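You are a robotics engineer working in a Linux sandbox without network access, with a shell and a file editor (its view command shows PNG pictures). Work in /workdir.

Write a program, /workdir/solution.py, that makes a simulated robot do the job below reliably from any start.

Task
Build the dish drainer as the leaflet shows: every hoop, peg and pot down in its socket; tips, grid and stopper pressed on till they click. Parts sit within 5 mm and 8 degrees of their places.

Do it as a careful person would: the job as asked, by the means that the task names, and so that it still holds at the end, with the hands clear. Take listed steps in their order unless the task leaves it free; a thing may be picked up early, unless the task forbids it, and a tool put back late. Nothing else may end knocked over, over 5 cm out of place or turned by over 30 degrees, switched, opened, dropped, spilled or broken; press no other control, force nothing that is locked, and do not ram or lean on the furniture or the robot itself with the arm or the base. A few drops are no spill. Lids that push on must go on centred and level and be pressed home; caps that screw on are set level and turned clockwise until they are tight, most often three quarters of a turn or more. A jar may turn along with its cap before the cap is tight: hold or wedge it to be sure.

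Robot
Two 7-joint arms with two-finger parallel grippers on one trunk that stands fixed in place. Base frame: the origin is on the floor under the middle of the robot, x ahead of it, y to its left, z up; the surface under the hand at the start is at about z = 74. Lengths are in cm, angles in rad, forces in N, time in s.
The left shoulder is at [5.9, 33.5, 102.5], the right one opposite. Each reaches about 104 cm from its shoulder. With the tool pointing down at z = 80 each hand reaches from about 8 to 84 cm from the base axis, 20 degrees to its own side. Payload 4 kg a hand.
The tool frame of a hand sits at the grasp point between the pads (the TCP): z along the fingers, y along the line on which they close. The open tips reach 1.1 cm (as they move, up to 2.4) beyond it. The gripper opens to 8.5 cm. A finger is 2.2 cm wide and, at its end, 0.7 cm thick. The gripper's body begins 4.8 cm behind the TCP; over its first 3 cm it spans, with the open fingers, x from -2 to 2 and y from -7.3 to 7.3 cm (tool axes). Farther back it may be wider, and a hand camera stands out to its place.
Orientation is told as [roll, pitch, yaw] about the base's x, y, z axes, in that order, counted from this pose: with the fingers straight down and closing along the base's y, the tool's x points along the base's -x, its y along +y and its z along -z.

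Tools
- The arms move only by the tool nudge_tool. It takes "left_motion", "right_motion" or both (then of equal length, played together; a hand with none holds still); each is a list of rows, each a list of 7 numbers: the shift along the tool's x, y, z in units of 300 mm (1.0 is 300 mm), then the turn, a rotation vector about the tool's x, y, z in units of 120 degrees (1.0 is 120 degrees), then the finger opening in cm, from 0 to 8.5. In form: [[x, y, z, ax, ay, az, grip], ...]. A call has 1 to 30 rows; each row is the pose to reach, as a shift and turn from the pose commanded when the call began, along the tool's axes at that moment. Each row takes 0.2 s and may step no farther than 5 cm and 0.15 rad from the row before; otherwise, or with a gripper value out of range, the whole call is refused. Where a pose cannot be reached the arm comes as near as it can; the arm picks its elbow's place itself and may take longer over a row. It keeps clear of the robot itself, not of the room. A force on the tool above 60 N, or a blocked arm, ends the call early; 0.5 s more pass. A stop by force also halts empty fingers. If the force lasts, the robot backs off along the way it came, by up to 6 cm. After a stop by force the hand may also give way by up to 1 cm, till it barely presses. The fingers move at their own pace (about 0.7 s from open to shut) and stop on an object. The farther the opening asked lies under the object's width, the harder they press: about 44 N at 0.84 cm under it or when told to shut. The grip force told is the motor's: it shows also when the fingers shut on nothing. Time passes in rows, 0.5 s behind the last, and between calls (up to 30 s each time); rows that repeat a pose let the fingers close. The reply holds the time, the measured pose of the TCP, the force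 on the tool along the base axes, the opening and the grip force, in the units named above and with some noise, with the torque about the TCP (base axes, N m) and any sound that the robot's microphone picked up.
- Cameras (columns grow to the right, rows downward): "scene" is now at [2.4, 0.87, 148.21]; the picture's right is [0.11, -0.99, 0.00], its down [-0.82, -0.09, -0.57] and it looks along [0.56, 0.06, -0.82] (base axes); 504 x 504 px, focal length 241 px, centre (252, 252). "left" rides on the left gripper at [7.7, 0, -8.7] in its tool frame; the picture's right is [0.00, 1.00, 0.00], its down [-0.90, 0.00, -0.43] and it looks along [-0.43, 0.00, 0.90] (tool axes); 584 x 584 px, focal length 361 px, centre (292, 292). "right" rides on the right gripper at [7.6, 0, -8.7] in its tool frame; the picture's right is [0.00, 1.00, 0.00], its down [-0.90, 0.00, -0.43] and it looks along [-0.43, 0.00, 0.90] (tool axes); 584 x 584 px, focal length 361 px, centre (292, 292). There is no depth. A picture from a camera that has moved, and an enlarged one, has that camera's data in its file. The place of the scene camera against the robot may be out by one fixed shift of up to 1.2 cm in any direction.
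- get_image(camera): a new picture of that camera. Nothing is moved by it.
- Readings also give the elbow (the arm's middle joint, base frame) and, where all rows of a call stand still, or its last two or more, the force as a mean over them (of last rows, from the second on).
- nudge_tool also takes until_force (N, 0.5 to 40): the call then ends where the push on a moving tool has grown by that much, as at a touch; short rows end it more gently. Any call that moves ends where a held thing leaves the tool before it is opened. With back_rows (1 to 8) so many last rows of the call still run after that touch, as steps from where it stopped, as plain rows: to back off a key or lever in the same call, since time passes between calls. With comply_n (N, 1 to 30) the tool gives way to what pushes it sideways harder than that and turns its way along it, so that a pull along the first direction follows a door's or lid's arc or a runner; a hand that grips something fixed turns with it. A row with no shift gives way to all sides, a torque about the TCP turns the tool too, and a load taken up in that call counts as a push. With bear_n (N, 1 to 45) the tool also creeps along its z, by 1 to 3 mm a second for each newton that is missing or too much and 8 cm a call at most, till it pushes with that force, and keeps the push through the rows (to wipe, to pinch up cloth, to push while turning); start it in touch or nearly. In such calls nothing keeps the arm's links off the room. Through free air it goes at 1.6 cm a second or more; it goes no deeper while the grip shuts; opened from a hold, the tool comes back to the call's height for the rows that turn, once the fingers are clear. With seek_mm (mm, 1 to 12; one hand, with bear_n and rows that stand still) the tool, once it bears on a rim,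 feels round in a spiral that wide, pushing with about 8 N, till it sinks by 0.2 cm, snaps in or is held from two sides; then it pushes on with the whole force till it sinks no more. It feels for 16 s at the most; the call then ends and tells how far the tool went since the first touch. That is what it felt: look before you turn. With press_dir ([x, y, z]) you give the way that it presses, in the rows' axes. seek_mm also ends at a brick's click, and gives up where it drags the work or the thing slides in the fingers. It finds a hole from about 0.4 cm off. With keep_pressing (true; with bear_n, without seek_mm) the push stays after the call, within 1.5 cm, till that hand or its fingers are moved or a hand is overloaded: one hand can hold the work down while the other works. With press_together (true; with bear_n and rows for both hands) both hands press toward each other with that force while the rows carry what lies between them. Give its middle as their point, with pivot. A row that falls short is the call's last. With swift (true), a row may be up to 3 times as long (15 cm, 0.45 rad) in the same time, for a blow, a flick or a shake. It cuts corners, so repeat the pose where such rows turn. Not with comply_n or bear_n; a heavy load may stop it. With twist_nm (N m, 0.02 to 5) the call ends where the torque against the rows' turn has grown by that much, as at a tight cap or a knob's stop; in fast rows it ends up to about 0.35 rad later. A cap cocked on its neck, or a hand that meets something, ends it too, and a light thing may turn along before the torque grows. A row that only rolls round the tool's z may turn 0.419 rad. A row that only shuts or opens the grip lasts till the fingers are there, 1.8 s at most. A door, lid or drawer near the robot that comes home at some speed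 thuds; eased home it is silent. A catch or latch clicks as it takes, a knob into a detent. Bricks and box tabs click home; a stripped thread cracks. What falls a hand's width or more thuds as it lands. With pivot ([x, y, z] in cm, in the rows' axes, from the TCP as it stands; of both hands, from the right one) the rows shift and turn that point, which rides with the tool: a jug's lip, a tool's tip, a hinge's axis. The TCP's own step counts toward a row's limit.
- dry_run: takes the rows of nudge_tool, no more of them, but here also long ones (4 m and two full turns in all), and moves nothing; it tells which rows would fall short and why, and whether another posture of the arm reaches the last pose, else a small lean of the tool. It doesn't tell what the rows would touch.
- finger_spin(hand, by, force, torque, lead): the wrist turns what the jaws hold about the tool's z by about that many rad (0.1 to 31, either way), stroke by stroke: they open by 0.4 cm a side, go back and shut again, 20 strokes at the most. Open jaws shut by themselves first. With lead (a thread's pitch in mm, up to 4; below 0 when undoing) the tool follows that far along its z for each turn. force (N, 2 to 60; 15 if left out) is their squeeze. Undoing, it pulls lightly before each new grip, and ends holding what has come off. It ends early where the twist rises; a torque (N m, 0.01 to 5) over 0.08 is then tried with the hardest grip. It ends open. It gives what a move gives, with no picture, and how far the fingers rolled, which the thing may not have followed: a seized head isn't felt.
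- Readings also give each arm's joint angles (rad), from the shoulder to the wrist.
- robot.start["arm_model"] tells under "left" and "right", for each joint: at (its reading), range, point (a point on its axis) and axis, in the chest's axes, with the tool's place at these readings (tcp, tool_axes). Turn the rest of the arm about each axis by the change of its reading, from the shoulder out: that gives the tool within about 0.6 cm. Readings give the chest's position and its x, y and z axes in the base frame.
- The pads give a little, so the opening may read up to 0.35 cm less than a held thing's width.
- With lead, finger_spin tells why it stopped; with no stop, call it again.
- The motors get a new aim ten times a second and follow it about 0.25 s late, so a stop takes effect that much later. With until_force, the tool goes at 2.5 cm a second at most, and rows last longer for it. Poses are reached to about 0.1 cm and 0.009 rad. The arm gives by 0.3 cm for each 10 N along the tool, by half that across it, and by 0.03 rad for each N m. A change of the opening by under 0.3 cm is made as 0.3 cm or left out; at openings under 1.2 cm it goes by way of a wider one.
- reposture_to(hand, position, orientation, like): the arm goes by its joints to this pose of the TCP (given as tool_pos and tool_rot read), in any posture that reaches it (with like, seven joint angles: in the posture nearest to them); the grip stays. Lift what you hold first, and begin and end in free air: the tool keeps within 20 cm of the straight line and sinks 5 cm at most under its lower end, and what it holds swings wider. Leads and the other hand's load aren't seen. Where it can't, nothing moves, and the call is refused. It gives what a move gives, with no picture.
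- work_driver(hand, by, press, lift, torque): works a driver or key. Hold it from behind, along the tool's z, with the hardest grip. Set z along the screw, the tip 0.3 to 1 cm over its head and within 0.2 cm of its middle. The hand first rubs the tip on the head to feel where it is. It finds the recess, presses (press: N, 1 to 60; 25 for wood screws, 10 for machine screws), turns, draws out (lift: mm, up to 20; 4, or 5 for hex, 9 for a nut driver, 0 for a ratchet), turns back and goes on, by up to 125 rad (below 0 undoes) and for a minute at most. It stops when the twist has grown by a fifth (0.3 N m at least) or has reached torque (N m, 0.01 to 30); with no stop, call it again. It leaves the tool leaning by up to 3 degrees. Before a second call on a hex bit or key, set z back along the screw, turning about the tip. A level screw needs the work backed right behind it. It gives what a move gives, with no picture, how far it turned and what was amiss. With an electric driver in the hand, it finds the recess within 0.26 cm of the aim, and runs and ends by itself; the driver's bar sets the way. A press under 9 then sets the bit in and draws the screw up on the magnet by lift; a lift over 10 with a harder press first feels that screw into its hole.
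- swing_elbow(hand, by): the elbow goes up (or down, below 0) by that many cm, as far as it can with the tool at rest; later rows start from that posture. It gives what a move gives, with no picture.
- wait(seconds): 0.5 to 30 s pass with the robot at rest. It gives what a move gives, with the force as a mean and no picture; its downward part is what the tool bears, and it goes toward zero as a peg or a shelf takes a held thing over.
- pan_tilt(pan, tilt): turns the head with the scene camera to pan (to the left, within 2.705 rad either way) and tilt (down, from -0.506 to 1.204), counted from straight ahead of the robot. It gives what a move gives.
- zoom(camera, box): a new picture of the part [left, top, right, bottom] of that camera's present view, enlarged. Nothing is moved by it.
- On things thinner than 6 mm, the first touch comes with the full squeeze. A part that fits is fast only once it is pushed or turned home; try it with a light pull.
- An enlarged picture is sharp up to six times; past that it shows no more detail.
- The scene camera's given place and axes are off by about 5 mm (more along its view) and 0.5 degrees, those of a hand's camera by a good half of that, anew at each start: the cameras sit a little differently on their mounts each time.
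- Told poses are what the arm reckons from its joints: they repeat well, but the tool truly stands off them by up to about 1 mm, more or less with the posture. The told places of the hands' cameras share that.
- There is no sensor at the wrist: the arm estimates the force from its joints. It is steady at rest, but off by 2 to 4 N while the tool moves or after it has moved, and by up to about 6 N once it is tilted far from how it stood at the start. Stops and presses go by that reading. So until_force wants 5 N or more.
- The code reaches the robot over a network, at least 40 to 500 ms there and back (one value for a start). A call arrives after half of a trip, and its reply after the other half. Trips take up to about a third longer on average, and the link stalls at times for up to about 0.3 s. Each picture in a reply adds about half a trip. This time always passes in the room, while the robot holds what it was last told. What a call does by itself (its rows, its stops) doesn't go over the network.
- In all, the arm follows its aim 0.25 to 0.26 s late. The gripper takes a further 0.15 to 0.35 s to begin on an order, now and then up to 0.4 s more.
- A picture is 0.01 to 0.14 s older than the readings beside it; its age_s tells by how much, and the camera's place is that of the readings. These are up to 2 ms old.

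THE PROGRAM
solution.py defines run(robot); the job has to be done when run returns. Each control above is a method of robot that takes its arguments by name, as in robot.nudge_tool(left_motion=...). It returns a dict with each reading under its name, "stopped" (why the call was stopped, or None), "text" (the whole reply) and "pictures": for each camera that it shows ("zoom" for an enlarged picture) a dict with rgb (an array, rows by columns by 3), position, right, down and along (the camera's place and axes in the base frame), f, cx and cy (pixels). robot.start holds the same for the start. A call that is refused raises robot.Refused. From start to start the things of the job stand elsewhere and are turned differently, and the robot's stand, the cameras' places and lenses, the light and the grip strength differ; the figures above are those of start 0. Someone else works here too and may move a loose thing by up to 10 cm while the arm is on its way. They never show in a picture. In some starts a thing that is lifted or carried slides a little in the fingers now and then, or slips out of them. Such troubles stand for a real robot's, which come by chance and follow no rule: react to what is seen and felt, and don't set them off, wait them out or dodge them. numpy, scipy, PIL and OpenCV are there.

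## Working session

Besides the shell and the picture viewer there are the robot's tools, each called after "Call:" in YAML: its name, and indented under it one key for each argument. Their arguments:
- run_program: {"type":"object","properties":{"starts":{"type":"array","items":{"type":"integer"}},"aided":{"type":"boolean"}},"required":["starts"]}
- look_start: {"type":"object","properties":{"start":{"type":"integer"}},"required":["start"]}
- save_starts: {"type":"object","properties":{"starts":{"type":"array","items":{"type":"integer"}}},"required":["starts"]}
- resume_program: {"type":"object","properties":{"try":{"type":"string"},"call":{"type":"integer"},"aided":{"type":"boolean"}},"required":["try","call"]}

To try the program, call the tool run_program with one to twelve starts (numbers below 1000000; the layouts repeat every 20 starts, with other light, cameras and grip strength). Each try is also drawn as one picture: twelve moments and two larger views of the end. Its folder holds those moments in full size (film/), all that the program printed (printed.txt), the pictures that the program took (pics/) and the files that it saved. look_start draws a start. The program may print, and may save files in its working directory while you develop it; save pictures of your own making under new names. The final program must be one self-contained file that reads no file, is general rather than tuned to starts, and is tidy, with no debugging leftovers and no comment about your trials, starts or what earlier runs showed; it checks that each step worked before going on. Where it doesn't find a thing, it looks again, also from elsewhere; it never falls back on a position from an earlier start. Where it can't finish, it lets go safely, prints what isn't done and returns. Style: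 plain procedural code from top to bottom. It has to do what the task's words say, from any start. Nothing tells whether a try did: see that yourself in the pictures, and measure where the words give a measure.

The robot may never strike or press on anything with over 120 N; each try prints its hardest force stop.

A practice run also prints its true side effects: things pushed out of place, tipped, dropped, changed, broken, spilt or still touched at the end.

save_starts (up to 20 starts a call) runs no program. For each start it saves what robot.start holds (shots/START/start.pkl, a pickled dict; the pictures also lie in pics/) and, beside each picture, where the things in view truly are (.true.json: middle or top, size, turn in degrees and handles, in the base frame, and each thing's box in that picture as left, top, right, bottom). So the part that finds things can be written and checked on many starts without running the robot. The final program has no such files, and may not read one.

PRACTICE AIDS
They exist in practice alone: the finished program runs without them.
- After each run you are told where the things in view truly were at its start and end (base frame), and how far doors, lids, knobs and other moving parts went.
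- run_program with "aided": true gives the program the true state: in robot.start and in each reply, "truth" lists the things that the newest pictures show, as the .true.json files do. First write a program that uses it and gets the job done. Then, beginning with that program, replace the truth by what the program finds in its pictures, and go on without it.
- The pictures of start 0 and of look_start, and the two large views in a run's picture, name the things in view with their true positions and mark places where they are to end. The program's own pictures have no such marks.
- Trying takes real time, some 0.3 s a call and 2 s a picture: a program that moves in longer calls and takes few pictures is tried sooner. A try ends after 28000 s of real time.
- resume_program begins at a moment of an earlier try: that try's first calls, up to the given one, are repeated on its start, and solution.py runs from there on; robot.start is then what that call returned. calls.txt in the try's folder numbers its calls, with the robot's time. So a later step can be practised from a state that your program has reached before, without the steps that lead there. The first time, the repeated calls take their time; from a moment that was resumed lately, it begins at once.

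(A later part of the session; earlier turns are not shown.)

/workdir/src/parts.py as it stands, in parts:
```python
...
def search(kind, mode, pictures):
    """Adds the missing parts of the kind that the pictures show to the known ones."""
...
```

```bash
cd /workdir; python3 - <<'EOF'
import glob,re
for d in sorted(glob.glob('/workdir/runs/019_start*')):
    L=[l for l in open(d+'/log.txt') if not l.startswith((' .','PIC'))]
    out=[]
    for i,l in enumerate(L):
        if l.startswith('LOST'):
            forced=L[i-1].startswith('FORCED'); nxt=next((x for x in L[i:] if x.startswith('examined')),'')
            m=re.search(r'\] (\[[^\]]*\]) (\d+)',nxt); p=re.search(r'\[([^\]]*)\]',l)[1].split()
            out.append(('F ' if forced else 'REAL ')+l[5:l.index('[')]+str([round(float(x)) for x in p])+'->'+(str([round(float(x)) for x in m[1].strip('[]').split()])+m[2] if m else '?'))
    print(d[-7:],'; '.join(out))
EOF
python3 sm.py 019 | cut -c1-420
```

```text
start18 F low hoop [52, 26, 82]->[52, 22, 76]75; F tip [41, -20, 87]->[65, 72, 75]90
start40 F tall hoop [58, 50, 82]->[47, 86, 78]104; F low hoop [57, 29, 94]->[75, 22, 75]90; F peg [43, 2, 86]->[43, 2, 80]0
start41 F tall hoop [33, 39, 96]->[15, 46, 75]90; F low hoop [44, 21, 94]->[43, 25, 75]90
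start44 F low hoop [46, 40, 85]->[46, 40, 79]0; F grid [47, -9, 88]->[48, -11, 75]10
start48 F tip [51, -9, 89]->[51, -9, 76]180
start49 F stopper [29, -25, 82]->[43, 11, 76]43; F grid [42, -16, 88]->[42, -16, 75]0; F brush pot [36, -3, 81]->[35, -7, 77]78
start54 F tall hoop [46, 30, 91]->[46, 33, 79]38; F tip [32, -33, 78]->[39, -36, 75]90; F brush pot [51, -5, 91]->[51, -15, 77]90; REAL brush pot [50, -20, 83]->[53, -19, 77]90
start55 F stopper [45, -23, 88]->[39, -6, 75]147; REAL tall hoop [37, 8, 91]->[22, 27, 79]90; F peg [46, -18, 83]->[40, -23, 76]90; F tip [40, -10, 89]->[43, -8, 76]180
start59 F stopper [48, -11, 88]->[46, -13, 75]113; F tip [28, -2, 91]->[50, 72, 80]86; F grid [44, -36, 82]->[44, -36, 75]0
_start7 F peg [47, -30, 82]->[30, 32, 80]0; F peg [52, -3, 83]->[52, -3, 80]0; F peg [50, -9, 86]->[58, -4, 75]90
019_start7 BAD [(('cutlery pot', 0), [-106.6, -31.9, -76.9], 90), (('grid', 0), [-6.5, -30.6, -8.9], 0)] unclicked [] 2247.1 489 pictures Not done: cutlery pot 1; Not done: grid 1
    None: STR | peg0: LOST[ 46 -30  81] h SND MOVED cutlery pot [-41.6 -39.8   2.7] [a SND i | peg1: LOST[52 -3 83] h i | peg2: LOST[50 -9 85] h det i i | tip1: det det det i | cut0: hhh
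019_start18 BAD [(('low hoop', 1), [0.7, -3.5, 0.0], 0), (('low hoop', 2), [1.3, -6.9, 0.0], 0), (('tip', 2), [1.4, -7.4, -0.0], 1), (('cutlery pot', 0), [9.8, -50.8, 0.1], 0), (('grid', 0), [-2.3, -52.5,  2303.7 484 pictures 
    sto0: det det i | tal0: dry i | low0: LOST[52 26 81] h i h MISS MISS MISS MISS MISS MISS MISS MISS MISS MISS MISS | low1: MISS MISS MISS MISS MISS MISS MISS MISS MISS MISS MISS MISS MISS MISS | low2: dry dry MISS MISS MISS MISS MISS MISS MISS MISS MISS MISS MISS MISS MISS MISS | tip1: LOST[ 41 -20 87] h i | tip2: h
019_start40 BAD [(('tall hoop', 1), [0.1, -3.6, 0.1], 0), (('low hoop', 0), [-11.9, 20.1, 0.1], 0), (('low hoop', 1), [25.7, 3.7, -3.9], 90), (('low hoop', 2), [25.6, 7.2, -3.9], 90)] unclicked [] 2305.9 463 pictures 
    sto0: i noclick prT | tal1: LOST[57 49 82] h SND i h NOWAY NOWAY NOWAY NOWAY NOWAY NOWAY NOWAY NOWAY NOWAY NOWAY NOWAY NOWAY | tal2: h i h det MISS i | low0: LOST[56 28 94] h NOWAY NOWAY NOWAY NOWAY NOWAY NOWAY NOWAY NOWAY NOWAY NOWAY NOWAY NOWAY NOWAY | low1: NOWAY NOWAY NOWAY NOWAY NOWAY NOWAY NOWAY NOWAY NOWAY NOWAY NOWAY NOWAY NOWAY NOWAY | low2: NOWAY NOWAY NOWAY NOWAY NOWAY NOWAY NOWAY NOWAY NOWAY NOWAY NOW
019_start41 OK 932.1 196 pictures 
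    tal2: SND LOST[32 38 96 ] h det i | low2: LOST[43 21 94 ] h i prF prF | tip0: det i | tip1: det det i | cut0: det i | gri0: i noclick prT
019_start44 OK 726.7 166 pictures 
    low2: LOST[46 40 85] h i | peg0: i i | gri0: LOST[47 -8 88] h i
019_start48 BAD [(('tip', 1), [-0.2, 7.4, -0.0], 1), (('tip', 2), [-0.3, 14.9, -0.0], 1)] unclicked [] 1879.9 305 pictures Not done: tip 2; Not done: tip 3
    peg0: i i | peg1: i i i | tip1: LOST[51 -9 88] h NOWAY NOWAY NOWAY NOWAY NOWAY NOWAY NOWAY NOWAY NOWAY NOWAY NOWAY NOWAY NOWAY NOWAY NOWAY NOWAY NOWAY NOWAY NOWAY NOWAY NOWAY NOWAY NOWAY NOWAY NOWAY NOWAY NOWAY | tip2: NOWAY NOWAY NOWAY NOWAY NOWAY NOWAY NOWAY NOWAY NOWAY NOWAY NOWAY NOWAY NOWAY NOWAY NOWAY NOWAY NOWAY NOWAY NOWAY NOWAY NOWAY NOWAY NOWAY NOWAY NOWAY NOWAY NOWAY NOWAY | gri0: i noclick prT
019_start49 OK 999.9 215 pictures 
    sto0: LOST[ 29 -24 82] h i | peg2: dry i | tip0: det det i | cut0: det det det i | gri0: LOST[ 41 -16 88] h i noclick prT | bru0: LOST[36 -2 81] h det dry i
019_start54 OK 1185.3 241 pictures 
    tal0: LOST[45 30 91] h i h i | tip1: det det i | tip2: dry dry dry dry dry dry dry det LOST[ 31 -33 78 ] h STR det det i | gri0: i noclick prT | bru0: LOST[50 -5 91] h STR det LOST[ 50 -19 83] h det i
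019_start55 OK 1568.2 275 pictures 
    sto0: LOST[ 44 -22 88] h det det i | tal0: MOVED brush pot [ 54.4 -22.7  78.1] [arr i | tal2: SND LOST[37 8 91] h det i | peg2: LOST[ 45 -17  83] h det i | tip1: LOST[40 -9 88] h det det det i | tip2: MISS i | gri0: i noclick prT
019_start59 BAD [(('tip', 2), [-7.6, 0.1, -0.0], 0)] unclicked [] 2306.0 516 pictures 
    sto0: LOST[ 47 -10 88] h NOWAY NOWAY NOWAY NOWAY NOWAY NOWAY NOWAY NOWAY NOWAY NOWAY NOWAY NOWAY NOWAY NOWAY NOWAY NOWAY NOWAY NOWAY NOWAY NOWAY NOWAY NOWAY NOWAY NOWAY NOWAY NOWAY NOWAY | tip0: LOST[28 -2 90] h i | tip2: hh | gri0: LOST[ 43 -35 81 ] h i noclick prT
```

```bash
cd /workdir && ls && wc -l src/*.py && cat build.sh bd.sh
```

```text
bd.sh
build.sh
drop.py
e1.py
e2.py
e3.py
e4.py
e5.py
e6.py
ed.py
exp.py
exp2.py
fk.py
lg.sh
log.txt
mock.py
mont.py
mv.py
obs.pkl
off.py
ov.py
pics
runs
shots
sm.py
solution.py
src
start0
survey_exp.py
t1.py
t10.py
t11.py
t12.py
t13.py
t14.py
t15.py
t16.py
t17.py
t18.py
t19.py
t2.py
t20.py
t21.py
t22.py
t23.py
t3.py
t4.py
t5.py
t6.py
t7.py
t8.py
t9.py
tr.py
truth.py
v
xhead.py
xlib.py
    83 src/debug.py
    71 src/head.py
   538 src/job.py
   126 src/motion.py
   431 src/parts.py
   473 src/plan.py
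   190 src/shapes.py
   211 src/sight.py
  2123 total
#!/bin/bash
# usage: build.sh [extra files...]  (debug build)
cd /workdir
cat src/head.py src/debug.py src/motion.py src/shapes.py src/sight.py src/parts.py src/plan.py src/job.py "$@" > solution.py
python3 -c "import ast;ast.parse(open('solution.py').read())" && wc -l solution.py
#!/bin/bash
# bd.sh COUNT SALT '["tip"]' : debug build with forced drops
sed "s/DROPCOUNT/$1/; s/DROPSALT/$2/; s/DROPKINDS/${3:-[]}/" drop.py > v/drop_.py; ./build.sh v/drop_.py
```

```bash
cd /workdir && cat src/job.py
```

```text
# ---------------------------------------------------------------- getting to know the table

def set_base(base):
    """Takes a new pose of the base, with all that is already built on it."""
    for part in seated_parts():
        part["pose"] = base @ inverse(WORLD["base"]) @ part["pose"]
    WORLD["base"] = base


def turn_head(pan):
    order("pan_tilt", pan=pan, tilt=0.9)
    WORLD["head"] = snapshot("scene")
    return WORLD["head"]


def find_base(picture):
    """Finds the base in a head picture, and then its sockets in an enlarged one. Returns the sighting, or None."""
    base = find_base_roughly(picture)
    if base is None:
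        return None
    picture = snapshot("scene", apply(base, box_round([0, 0, 1], [19, 14, 1])))
    tries = []
    for guess in (base, base @ pose(rotation=yawed(np.pi))):
        set_base(guess)
        tries.append((*socket_marks(picture, guess, 1.5, 0.06), guess))
    score, marks, base = max(tries, key=lambda attempt: attempt[0])
    note("base", [round(float(t[0]), 2) for t in tries], len(marks))
    if len(marks) < 6:
        return None
    set_base(fit_base(picture, marks, base))
    return picture, marks


def relocate():
    """Finds the base anew, in case it has been moved."""
    park_both()
    before = WORLD["base"]
    if find_base(snapshot("scene")) is None or gap_between(before, WORLD["base"])[0] < 0.4:
        set_base(before)
    else: note("BASE MOVED", WORLD["base"][:2, 3] - before[:2, 3])


def park_both():
    for hand in SIDE:
        park(hand)


def head_views():
    """Enlarged head pictures that cover the table, with both arms out of the way."""
    park_both()
    return [snapshot("scene", box_round(WORLD["base"][:3, 3] + [x, y, 2], [17, 17, 3]))
            for x in (-10, 18) for y in (-48, -16, 16, 48)]


def overviews(point, count, hands=tuple(SIDE)):
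    pictures = []
    for _ in range(count):
        pictures.append(look_at(point, [21, 21, 2], 45, pictures, hands, 0.37))
    return pictures


def explore():
    """Calibrates the cameras on the base and finds the table, the leaflet and the parts. Returns whether it could."""
    for hand in SIDE:
        if reading(hand, "joint angles")[6] < -1.5:
            straighten(hand)
        park(hand)
    wide, sighting = [turn_head(-0.6), turn_head(0.6)], None
    for pan in (0.05, 0.35, -0.25):
        sighting = sighting or find_base(turn_head(pan))
    if sighting is None:
        return False
    note_grey(sighting[0])
    find_table(wide + [WORLD["head"]])
    WORLD["leaflet"] = find_leaflet(WORLD["head"])
    middle = WORLD["base"][:3, 3]
    pictures, sightings = head_views(), [sighting]
    for hand, side in SIDE.items():
        views = [look_at(middle + 2 * UP, 30, distance, (), [hand], 0.35, side * twist)
                 for distance, twist in ((40, -1.7), (32, -0.55), (40, 0.6), (34, 1.7))]
        note_grey(views[1])
        pictures += overviews(middle + [0, 33 * side, 2], 3, [hand])
        for picture in views + pictures[-3:]:
            marks = socket_marks(picture, WORLD["base"], 3, 0.04)[1]
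            sightings += [(picture, marks)] * (len(marks) >= 6)
    calibrate(sightings)
    WORLD["leaflet"] = find_leaflet(WORLD["head"])
    take_stock(pictures)
    WORLD["unexplored"] = False
    for kind in ("tall hoop", "low hoop", "peg", "cutlery pot", "brush pot"):
        while missing(kind) and hunt(kind, middle):
            find_boards()
    return True


def surroundings(kind, frame, margin):
    """The middle of the part at this pose, and the half sizes of a box round it."""
    points = apply(frame, SURFACE[kind])
    return (points.min(0) + points.max(0)) / 2, np.ptp(points, axis=0) / 2 + [margin, margin, 0]


def examine(part):
    """Looks at a loose part closely from two sides. Returns whether it is there; its pose is then up to date."""
    kind = part["kind"]
    for _ in range(3):
        middle, half = surroundings(kind, part["pose"], 3)
        pictures = []
        for _ in range(2):
            pictures.append(look_at(middle, half, 22 + 1.3 * half.max(), pictures))
        head = snapshot("scene", box_round(middle, half))
        forget(part)
        fits = [rest_pose(kind, "resting", pictures, [part["pose"]])]
        for mode in ("resting", "anyhow"):
            if mode == "resting" or best_of(fits)[0] < SURE[COLOUR[kind]]:
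                for frames in itertools.islice(likely_places(kind, mode, pictures + [head], middle), 2):
                    fits.append(rest_pose(kind, mode, pictures, frames))
                    if best_of(fits)[0] > SURE[COLOUR[kind]]:
                        break
        score, frame = best_of(fits)
        note("examined", kind, [round(float(f[0]), 2) for f in fits], *(() if frame is None else (middle_of(kind, frame), round(np.degrees(tilt_of(frame))), truth_gap(kind, frame))))
        if score < 0.35:
            break
        part.update(pose=frame, examined=True)
        WORLD["parts"].append(part)
        if np.linalg.norm(surroundings(kind, frame, 0)[0] - middle) < 2.5:
            break
    if score < SURE[COLOUR[kind]] - 0.2:
        WORLD["ghosts"].append((kind, middle))
        forget(part)
    return score >= SURE[COLOUR[kind]] - 0.2


def hunt(kind, near):
    """Looks for a missing part: with the head all over the table, then with a hand. Returns the part, or None."""
    note("hunt", kind, near)
    unexplored, WORLD["unexplored"] = WORLD["unexplored"], True
    pictures = head_views()
    relocate()
    known = [id(part) for part in WORLD["parts"]]
    take_stock(pictures)
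    part = next((part for part in WORLD["parts"] if part["kind"] == kind and id(part) not in known and examine(part)), None)
    for place in [None, near] + [WORLD["base"][:3, 3] + [x, y, 0] for x, y in ((0, 0), (5, -35), (5, 35), (25, -30), (25, 30))]:
        if part is None and missing(kind):
            if place is not None:
                pictures += overviews(np.array([place[0], place[1], TABLE + 2]), 2)
            guesses = itertools.islice(likely_places(kind, "resting", pictures), 6)
            guesses = sorted(guesses, key=lambda frames: np.linalg.norm(middle_of(kind, frames[0]) - near))
            guesses = [dict(kind=kind, pose=frames[0], place=None) for frames in guesses[:2]]
            part = next((guess for guess in guesses if examine(guess)), None)
    WORLD["unexplored"] = unexplored
    return part


# ---------------------------------------------------------------- taking and letting go

def holding():
    """Whether the part is still between the fingers. One that slips out is marked as lost where that happened."""
    held = WORLD["held"]
    if held is not None:
        held["part"]["pose"] = tool_pose(held["hand"]) @ held["in_hand"]
        if reading(held["hand"], "opening") < 0.5 or "left the tool" in (WORLD["reading"].get("stopped") or ""):
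            note("LOST", held["part"]["kind"], middle_of(held["part"]["kind"], held["part"]["pose"]))
            held["part"]["lost"] = True
            WORLD["held"] = None
    return WORLD["held"] is not None


def let_go(hand, opening):
    """Opens the fingers and rises straight up, clear of the part."""
    WORLD["held"] = None
    set_fingers(hand, opening)
    move(hand, [shifted(WORLD["aim"][hand], 1.0 * UP), raised(hand, WORLD["aim"][hand], 5)], step=1.5)


def pick(part, way):
    """Checks once more where the part is, takes it and lifts it. Returns whether it is in the hand."""
    kind, hand = part["kind"], way["hand"]
    part["pose"] = way["grasp"] @ inverse(way["hold"])
    if not travel(hand, lookout(hand, way["grasp"]), open_for(kind)):
        WORLD["shunned"].append((hand, way["grasp"]))
        return False
    views = blockers([snapshot(hand, box_round(*surroundings(kind, part["pose"], 2)))], part)
    prior = belief(part["pose"], [0.5, 0.5, 0.02], [0.01, 0.01, 0.04], pivot=middle_of(kind, part["pose"]))
    frame = fit_part(kind, views, prior, (0.8, 0.5, 0.3, 0.2))
    score, weight = match(kind, views, frame)
    note("before grasp", kind, (frame - part["pose"])[:3, 3], round(score, 2), round(weight, 2), truth_gap(kind, frame))
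    if weight > 0.2 and score < 0.4 or gap_between(frame, part["pose"])[0] > 0.8:
        WORLD["shunned"] += [(hand, way["grasp"])] * ("examined" in part)
        return False
    grasp = frame @ way["hold"]
    part["pose"] = frame
    top = apply(frame, SURFACE[kind])[:, 2].max()
    tips = apply(grasp, [0, 0, finger_length(GRIPS[kind][0])])[2] - 1.1 * abs(grasp[2, 0])
    travel(hand, shifted(grasp, np.clip(top - tips + 0.8, 1.5, 6) * UP))
    move(hand, [grasp], step=0.5, rest=1, until_force=9)
    short = tool_pose(hand)[2, 3] - grasp[2, 3]
    if short < 0.4:
        WORLD["held"] = dict(hand=hand, part=part, in_hand=inverse(shifted(grasp, short * UP)) @ frame)
        if abs(set_fingers(hand, 0) - GRIPS[kind][0] + 0.1) < 0.45:
            move(hand, [shifted(WORLD["aim"][hand], 3 * UP)], step=0.8)
            return holding()
        let_go(hand, open_for(kind))
    else:
        move(hand, [shifted(WORLD["aim"][hand], 4 * UP)], step=1.5)
    note("missed", kind, short, reading(hand, "opening"))
    WORLD["shunned"].append((hand, grasp))
    return False


def set_down(goal):
    """Lays the held part on the table at the goal, or right below the hand if it cannot get there."""
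    hand, part, in_hand = (WORLD["held"][key] for key in ("hand", "part", "in_hand"))
    if goal is not None and travel(hand, shifted(goal, 2.5 * UP) @ inverse(in_hand)):
        goal = goal @ inverse(in_hand)
    else:
        goal = shifted(WORLD["aim"][hand], (TABLE - lowest(part["kind"], tool_pose(hand) @ in_hand)) * UP)
    if holding():
        move(hand, [goal], step=0.4, until_force=9)
        holding()
        let_go(hand, open_for(part["kind"]) + 0.6)


# ---------------------------------------------------------------- seating a part

def anchored_views(hand, middle, half):
    """A hand and a head picture of a place on the base, both tied to the sockets that they show.

    Returns them with the hand's true offset from its told place, or None if the base is not where it was."""
    scene = snapshot("scene", np.r_[box_round(middle, half), apply(WORLD["base"], box_round(UP, [15, 10, 1]))])
    score, marks = socket_marks(scene, WORLD["base"], 0.8, 0.016)
    if score > 0.2 and len(marks) >= 4:
        set_base(fit_base(scene, marks, WORLD["base"]))
    close = snapshot(hand, box_round(middle, half))
    close_score, close_marks = socket_marks(close, WORLD["base"], 0.6)
    offset = np.zeros(3)
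    if close_score > 0.2 and close_marks:
        offset[:2] = least_squares(lambda xy: np.r_[xy / 0.2, socket_misses(
            close, close_marks, WORLD["base"], shifted(eye(close), [*xy, 0])) / 0.04], offset[:2], loss="soft_l1").x
        close["told"], close["arms"] = shifted(close["told"], offset), placed(pose(offset), close["arms"])
    note("  anchor", round(float(score), 2), len(marks), round(float(close_score), 2), len(close_marks), offset[:2], WORLD["base"][:2, 3])
    if max(score, close_score) < 0.2:
        fits = [match(part["kind"], blockers([scene, close], part), part["pose"]) for part in seated_parts()]
        note("  in place", np.round(fits, 1).tolist())
        if sum(weight * (score - 0.3) for score, weight in fits) <= 0:
            return None
    return [close, scene], offset


def refit_seated(part, pictures, rise):
    """Fits a part that should be in its seat, free to lean a little and to rise so far. Returns (score, weight)."""
    kind, seat = part["kind"], seat_pose(part["place"])
    views = blockers(pictures, part)
    prior = belief(seat, [0.04, 0.04, rise], [0.025, 0.025, 0.005])
    fits = [fit_part(kind, views, prior, (0.6, 0.4, 0.25, 0.2), shifted(seat, lift * UP))
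            for lift in ([0, 0.7, 1.4] if rise > 0.3 else [0])]
    part["pose"] = max(fits, key=lambda frame: match(kind, views, frame)[0])
    return match(kind, views, part["pose"])


def as_shown(part, picture, lean):
    """The part's pose, moved level till it agrees with this one picture."""
    kind, frame = part["kind"], part["pose"]
    prior = belief(frame, [0.5, 0.5, 0.003], [lean, lean, 0.003], pivot=apply(frame, [0, 0, HEIGHT[kind]]))
    return fit_part(kind, blockers([picture], part), prior, (0.4, 0.25, 0.15, 0.15))


def sight_held_part(step, touch):
    """Measures the held part against its seat. Returns the tool pose that would seat it, or None.

    The touch is the tool's height at which a tip was felt to rest on top of its peg, if that is known."""
    hand, part, in_hand = (WORLD["held"][key] for key in ("hand", "part", "in_hand"))
    kind = part["kind"]
    middle, half = surroundings(kind, part["pose"], 2)
    seen = anchored_views(hand, middle - UP, np.maximum(half + UP, [4, 4, 2]))
    if seen is None:
        return relocate()
    pictures, offset = seen
    tool = shifted(tool_pose(hand), offset)
    expected = part["pose"] = tool @ in_hand
    carrier = part_at((CARRIER.get(kind), step[1]))
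    if carrier is not None:
        score = refit_seated(carrier, pictures, 0.03)
        note("  carrier", np.round(score, 2), truth_gap(carrier["kind"], carrier["pose"]))
    views = blockers(pictures, part)
    pads = apply(tool, [0, 0, finger_length(GRIPS[kind][0]) - 0.6])
    axes = yawed(np.arctan2(-tool[0, 1], tool[1, 1]))
    spin = 0.06 if abs(in_hand[1, 1]) > 0.7 else 0.008
    guesses = [(0.0, 0.0, [0.12, 0.04, 0.08], 0.015, (0.5, 0.3, 0.2, 0.15)),
               (0.04, 0.65, [0.12, 0.04, 0.4], 0.02, (0.6, 0.4, 0.2, 0.15)),
               (0.1, 0.0, [0.6, 0.04, 0.6], 0.05 if HEIGHT[kind] < 3 else 0.2, (1.2, 0.8, 0.5, 0.3, 0.2, 0.15))]
    fits = []
    for doubt, slide, shifts, swing, reaches in guesses:
        prior = belief(shifted(expected, -slide * UP), shifts, [0.008, swing, spin], axes, pads)
        frame = fit_part(kind, views, prior, reaches)
        fits.append((match(kind, views, frame)[0] - doubt, frame))
    score, part["pose"] = best_of(fits)
    note("  held", kind, [round(float(f[0]), 2) for f in fits], (part["pose"] - expected)[:3, 3] @ axes, round(gap_between(part["pose"], expected)[1], 2), truth_gap(kind, part["pose"]))
    seat = seat_pose(step)
    if touch is not None:
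        before = part["pose"][:3, 3] - seat[:3, 3]
        part["pose"][2, 3] = seat[2, 3] + DEPTH[kind] + tool[2, 3] - touch
        part["pose"] = as_shown(part, pictures[0], 0.003)
        seat[:2, 3] = apply(as_shown(carrier, pictures[0], 0.02), [0, 0, HEIGHT["peg"] - DEPTH[kind]])[:2]
        note("  as shown", part["pose"][:3, 3] - seat[:3, 3] - before, "T", relative_truth(part, carrier, part["pose"][:3, 3] - seat[:3, 3]))
    WORLD["held"]["in_hand"] = inverse(tool) @ part["pose"]
    if score < 0.3:
        return None
    if "hoop" in kind:
        seat = min(spins(kind, seat), key=lambda frame: gap_between(frame, part["pose"])[1])
    else:
        seat = pose(seat[:3, 3], turn(np.cross(part["pose"][:3, 2], seat[:3, 2])) @ part["pose"][:3, :3])
    return shifted(seat @ inverse(WORLD["held"]["in_hand"]), -offset)


def press(hand, force, lowest_height):
    """Pushes straight down from a touch, harder step by step, till it clicks. Returns whether it did."""
    start, clicks, push = tool_pose(hand), WORLD["clicks"], np.zeros(3)
    while WORLD["clicks"] == clicks and push[2] < force and tool_pose(hand)[2, 3] > lowest_height:
        drift = (start - tool_pose(hand))[:2, 3] + push[:2] / 80
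        if move(hand, [shifted(WORLD["aim"][hand], [*drift, -0.36])], step=0.13, pressing=True):
            break
        push = reading(hand, "ft_force") - WORLD["calm"]
    move(hand, [pose(tool_pose(hand)[:3, 3], start[:3, :3])], step=0.5, pressing=True)
    return WORLD["clicks"] > clicks


def touch_down(hand, goal):
    """Goes down gently towards the goal till something is felt. Returns how high above the goal that was."""
    WORLD["calm"] = reading(hand, "ft_force")
    move(hand, [goal], step=0.12, until_force=7.5)
    return tool_pose(hand)[2, 3] - goal[2, 3]


def feel_peg(hand, end):
    """Rests the held tip's rim on its peg, well off centre. Returns the tool's height there, or None."""
    aside = shifted(end, 0.65 * unit(end[:3, 1] * [1, 1, 0]) + DEPTH["tip"] * UP)
    move(hand, [shifted(aside, 0.6 * UP)], rest=1)
    miss = touch_down(hand, shifted(aside, -0.6 * UP)) - 0.6
    note("  felt", round(miss, 2))
    move(hand, [shifted(WORLD["aim"][hand], 0.8 * UP)], step=0.5)
    return aside[2, 3] + miss if abs(miss) < 0.4 else None


def insert(step, goal):
    """Brings the held part over its seat, lines it up and puts it in. Returns whether it was let go there."""
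    hand, part = WORLD["held"]["hand"], WORLD["held"]["part"]
    kind, depth = part["kind"], DEPTH[part["kind"]]
    early = goal[2, 3] - seat_pose(step)[2, 3]
    end = shifted(goal, -early * UP) @ inverse(WORLD["held"]["in_hand"])
    clearing = (depth + 1.5) * UP - 1.5 * (kind == "tip") * unit(end[:3, 0] * [1, 1, 0])
    misses, touch = 0, None
    for _ in range(10):
        hover = shifted(end, clearing)
        arrived = travel(hand, hover)
        if not holding() or not arrived:
            return False
        end = sight_held_part(step, touch)
        if end is None:
            return False
        distance, swing = gap_between(shifted(end, clearing), hover)
        note("  correction", (shifted(end, clearing) - hover)[:3, 3], round(swing, 3))
        if distance > 0.9 or swing > 0.06:
            touch = None
            continue
        if kind == "tip" and touch is None:
            touch = feel_peg(hand, end)
            continue
        nudge = 0.2 * (misses > 1) * np.array([np.cos(2.2 * misses), np.sin(2.2 * misses), 0])
        move(hand, [shifted(end, nudge + (depth + 0.45) * UP)], rest=1)
        clicks = WORLD["clicks"]
        overshoot = 0.4 * (early < 0.1)
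        left = touch_down(hand, shifted(end, nudge + (early - overshoot) * UP)) + early - overshoot
        note("  inserted", kind, "left", round(left, 2))
        if not holding():
            return False
        entered = left < max(0.7 * depth, depth - 0.11 if kind in CLICKS else 0, early + 0.15)
        if kind in CLICKS and WORLD["clicks"] == clicks and (entered or kind != "tip" and left < depth + 0.2):
            press(hand, 48 if entered else 22, end[2, 3] - (0.8 if kind == "stopper" else 0.35))
        if entered or WORLD["clicks"] > clicks:
            part.update(place=step, clicked=WORLD["clicks"] > clicks)
            note("  clicked", part["clicked"], round(tool_pose(hand)[2, 3] - end[2, 3], 2))
            part["pose"] = seat_pose(step)
            let_go(hand, GRIPS[kind][0] + 0.6)
            return True
        misses += 1
        if left > depth + 0.15 or misses % 3 == 0:
            touch = None
        move(hand, [shifted(WORLD["aim"][hand], 0.8 * UP)], step=0.5)
    return False


def press_home(part, force):
    """Presses a part that sits in its seat with the fingertips."""
    kind = part["kind"]
    opening = 4.3 if GRIPS[kind][0] > 5 else 0.0
    top = apply(part["pose"], [0, 0, HEIGHT[kind]])
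    leans = [np.zeros(3)] + [yawed(k * np.pi / 4) @ [lean, 0, 0] for k in range(8) for lean in (0.2, 0.4, 0.6)]
    rotations = [turn(lean) @ pointing_down(k * np.pi / 12) for lean in leans for k in range(24)]
    tools = np.array([pose(top - rotation @ [0, 0, finger_length(opening)], rotation) for rotation in rotations])
    choices = []
    for hand in SIDE:
        WORLD["patience"] = 2000
        costs = strain(hand, tools, 4) + effort(hand, tools) + 8 * (1 + tools[:, 2, 2]) + 20 * tools[:, 2, 1] ** 2
        choices.append((*roomiest(obstacles(hand, part), tools, costs + shunned(hand, tools), opening, 20), hand))
    _, n, hand = min(choices, key=lambda choice: choice[0])
    if n is None:
        return
    if not travel(hand, shifted(tools[n], 1.6 * UP), opening):
        WORLD["shunned"].append((hand, tools[n]))
        return
    clicks = WORLD["clicks"]
    deepest = tools[n][2, 3] + seat_pose(part["place"])[2, 3] - part["pose"][2, 3] - 0.6
    touch_down(hand, shifted(tools[n], (deepest - tools[n][2, 3]) * UP))
    if WORLD["clicks"] == clicks:
        press(hand, force, deepest)
    part["clicked"] |= WORLD["clicks"] > clicks
    part["pressed"] = True
    note("  pressed", kind, part["clicked"], round(tool_pose(hand)[2, 3] - deepest - 0.6, 2))
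    move(hand, [shifted(WORLD["aim"][hand], 2 * UP)], step=1.0)


def check_seated(part):
    """Looks at a part in its seat. Returns how high it stands above that, or None if it is not there."""
    kind, step = part["kind"], part["place"]
    middle, half = surroundings(kind, seat_pose(step), 2.5)
    half, earlier = np.maximum(half + UP, [5, 5, 2]), []
    for attempt in range(3):
        hand = WORLD["busy"]
        if attempt or hand is None or np.linalg.norm(tool_pose(hand)[:3, 3] - middle) > 15:
            earlier.append(look_at(middle, half, 28, earlier))
            hand = earlier[-1]["camera"]
        seen = anchored_views(hand, middle, half)
        if seen is None:
            relocate()
            middle = surroundings(kind, seat_pose(step), 0)[0]
            continue
        score, weight = refit_seated(part, seen[0], 0.5)
        rise = part["pose"][2, 3] - seat_pose(step)[2, 3]
        note("checked", step, round(score, 2), round(weight, 2), "rise", round(rise, 2), truth_gap(kind, part["pose"]))
        if score > 0.45 and weight > 0.3:
            return rise
    return None


def next_part(kind, near, trusted):
    """The loose part of the kind to take next, with its pose checked; a missing one comes first. None if there is none."""
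    for _ in range(3):
        if missing(kind) and kind not in WORLD["given up"]:
            part = hunt(kind, near)
            if part is not None:
                return part
            WORLD["given up"].add(kind)
        loose = [part for part in WORLD["parts"] if part["kind"] == kind and part["place"] is None]
        if not loose:
            return hunt(kind, near)
        part = min(loose, key=lambda part: np.linalg.norm(middle_of(kind, part["pose"]) - near))
        if trusted and stands_in_holder(kind, part["pose"]) or examine(part):
            return part
        near = middle_of(kind, part["pose"])
        WORLD["given up"].discard(kind)
    return None


def install(step):
    """Does one step of the leaflet. Returns whether its part is seen and felt to be home."""
    kind = step[0]
    if kind in CARRIER and part_at((CARRIER[kind], step[1])) is None:
        return False
    WORLD["shunned"] = []
    last_seen, detours, presses = seat_pose(step)[:3, 3], 0, 0
    for attempt in range(14):
        note("==", step, attempt, WORLD["reading"]["time_s"])
        part = part_at(step)
        if part is not None:
            rise = check_seated(part)
            if rise is None:
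                part.update(place=None, lost=True)
            elif rise < 0.3 and (kind not in CLICKS or part["clicked"] or presses > 1):
                return True
            elif presses > 2:
                return False
            else:
                presses += 1
                press_home(part, 50 if kind in CLICKS else 12 * presses)
        else:
            part = next_part(kind, last_seen, attempt == 0)
            if part is None:
                return False
            way = choose_way(part, step, detours)
            note("way", way and (way["hand"], way["detour"], round(float(way["cost"]), 1), "lean", np.degrees(np.arccos([-way["grasp"][2, 2], -way["end"][2, 2]])).round(), "to", round(np.degrees(tilt_of(way["goal"])))))
            if way is None:
                park_both()
                WORLD["shunned"] = []
            elif pick(part, way):
                if way["detour"]:
                    set_down(way["goal"])
                    detours += 1
                elif not insert(step, way["goal"]) and holding():
                    set_down(plan_release(*table_goals(part, step)))
            if "lost" in part and gap_between(part["pose"], seat_pose(step))[0] < DEPTH[kind] + 2:
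                del part["lost"]
                part.update(place=step, clicked=False, pose=seat_pose(step))
        last_seen = middle_of(kind, part["pose"])
        if "lost" in part:
            forget(part)
            WORLD["ghosts"], presses = [], 0
            WORLD["given up"].discard(kind)
    return False


def doubtful_steps():
    """The steps whose parts are not plainly home in a head picture of the whole drainer."""
    park_both()
    picture = snapshot("scene", apply(WORLD["base"], box_round(6 * UP, [17, 12, 6])))
    steps = []
    for step in SEATS:
        part = part_at(step)
        score, weight = refit_seated(part, [picture], 0.03) if part else (0.0, 1.0)
        note("  final", step, round(score, 2), round(weight, 2))
        if weight > 0.2 and score < 0.45:
            steps.append(step)
    return steps


def run(robot):
    take_over(robot)
    set_up_cameras()
    undone = list(SEATS)
    if explore():
        undone = [step for step in SEATS if not install(step)]
        doubtful = doubtful_steps()
        undone = [step for step in SEATS if step in undone + doubtful and not install(step)]
    park_both()
    for kind, k in undone:
        print("Not done:", kind, k + 1)
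    summary()
```

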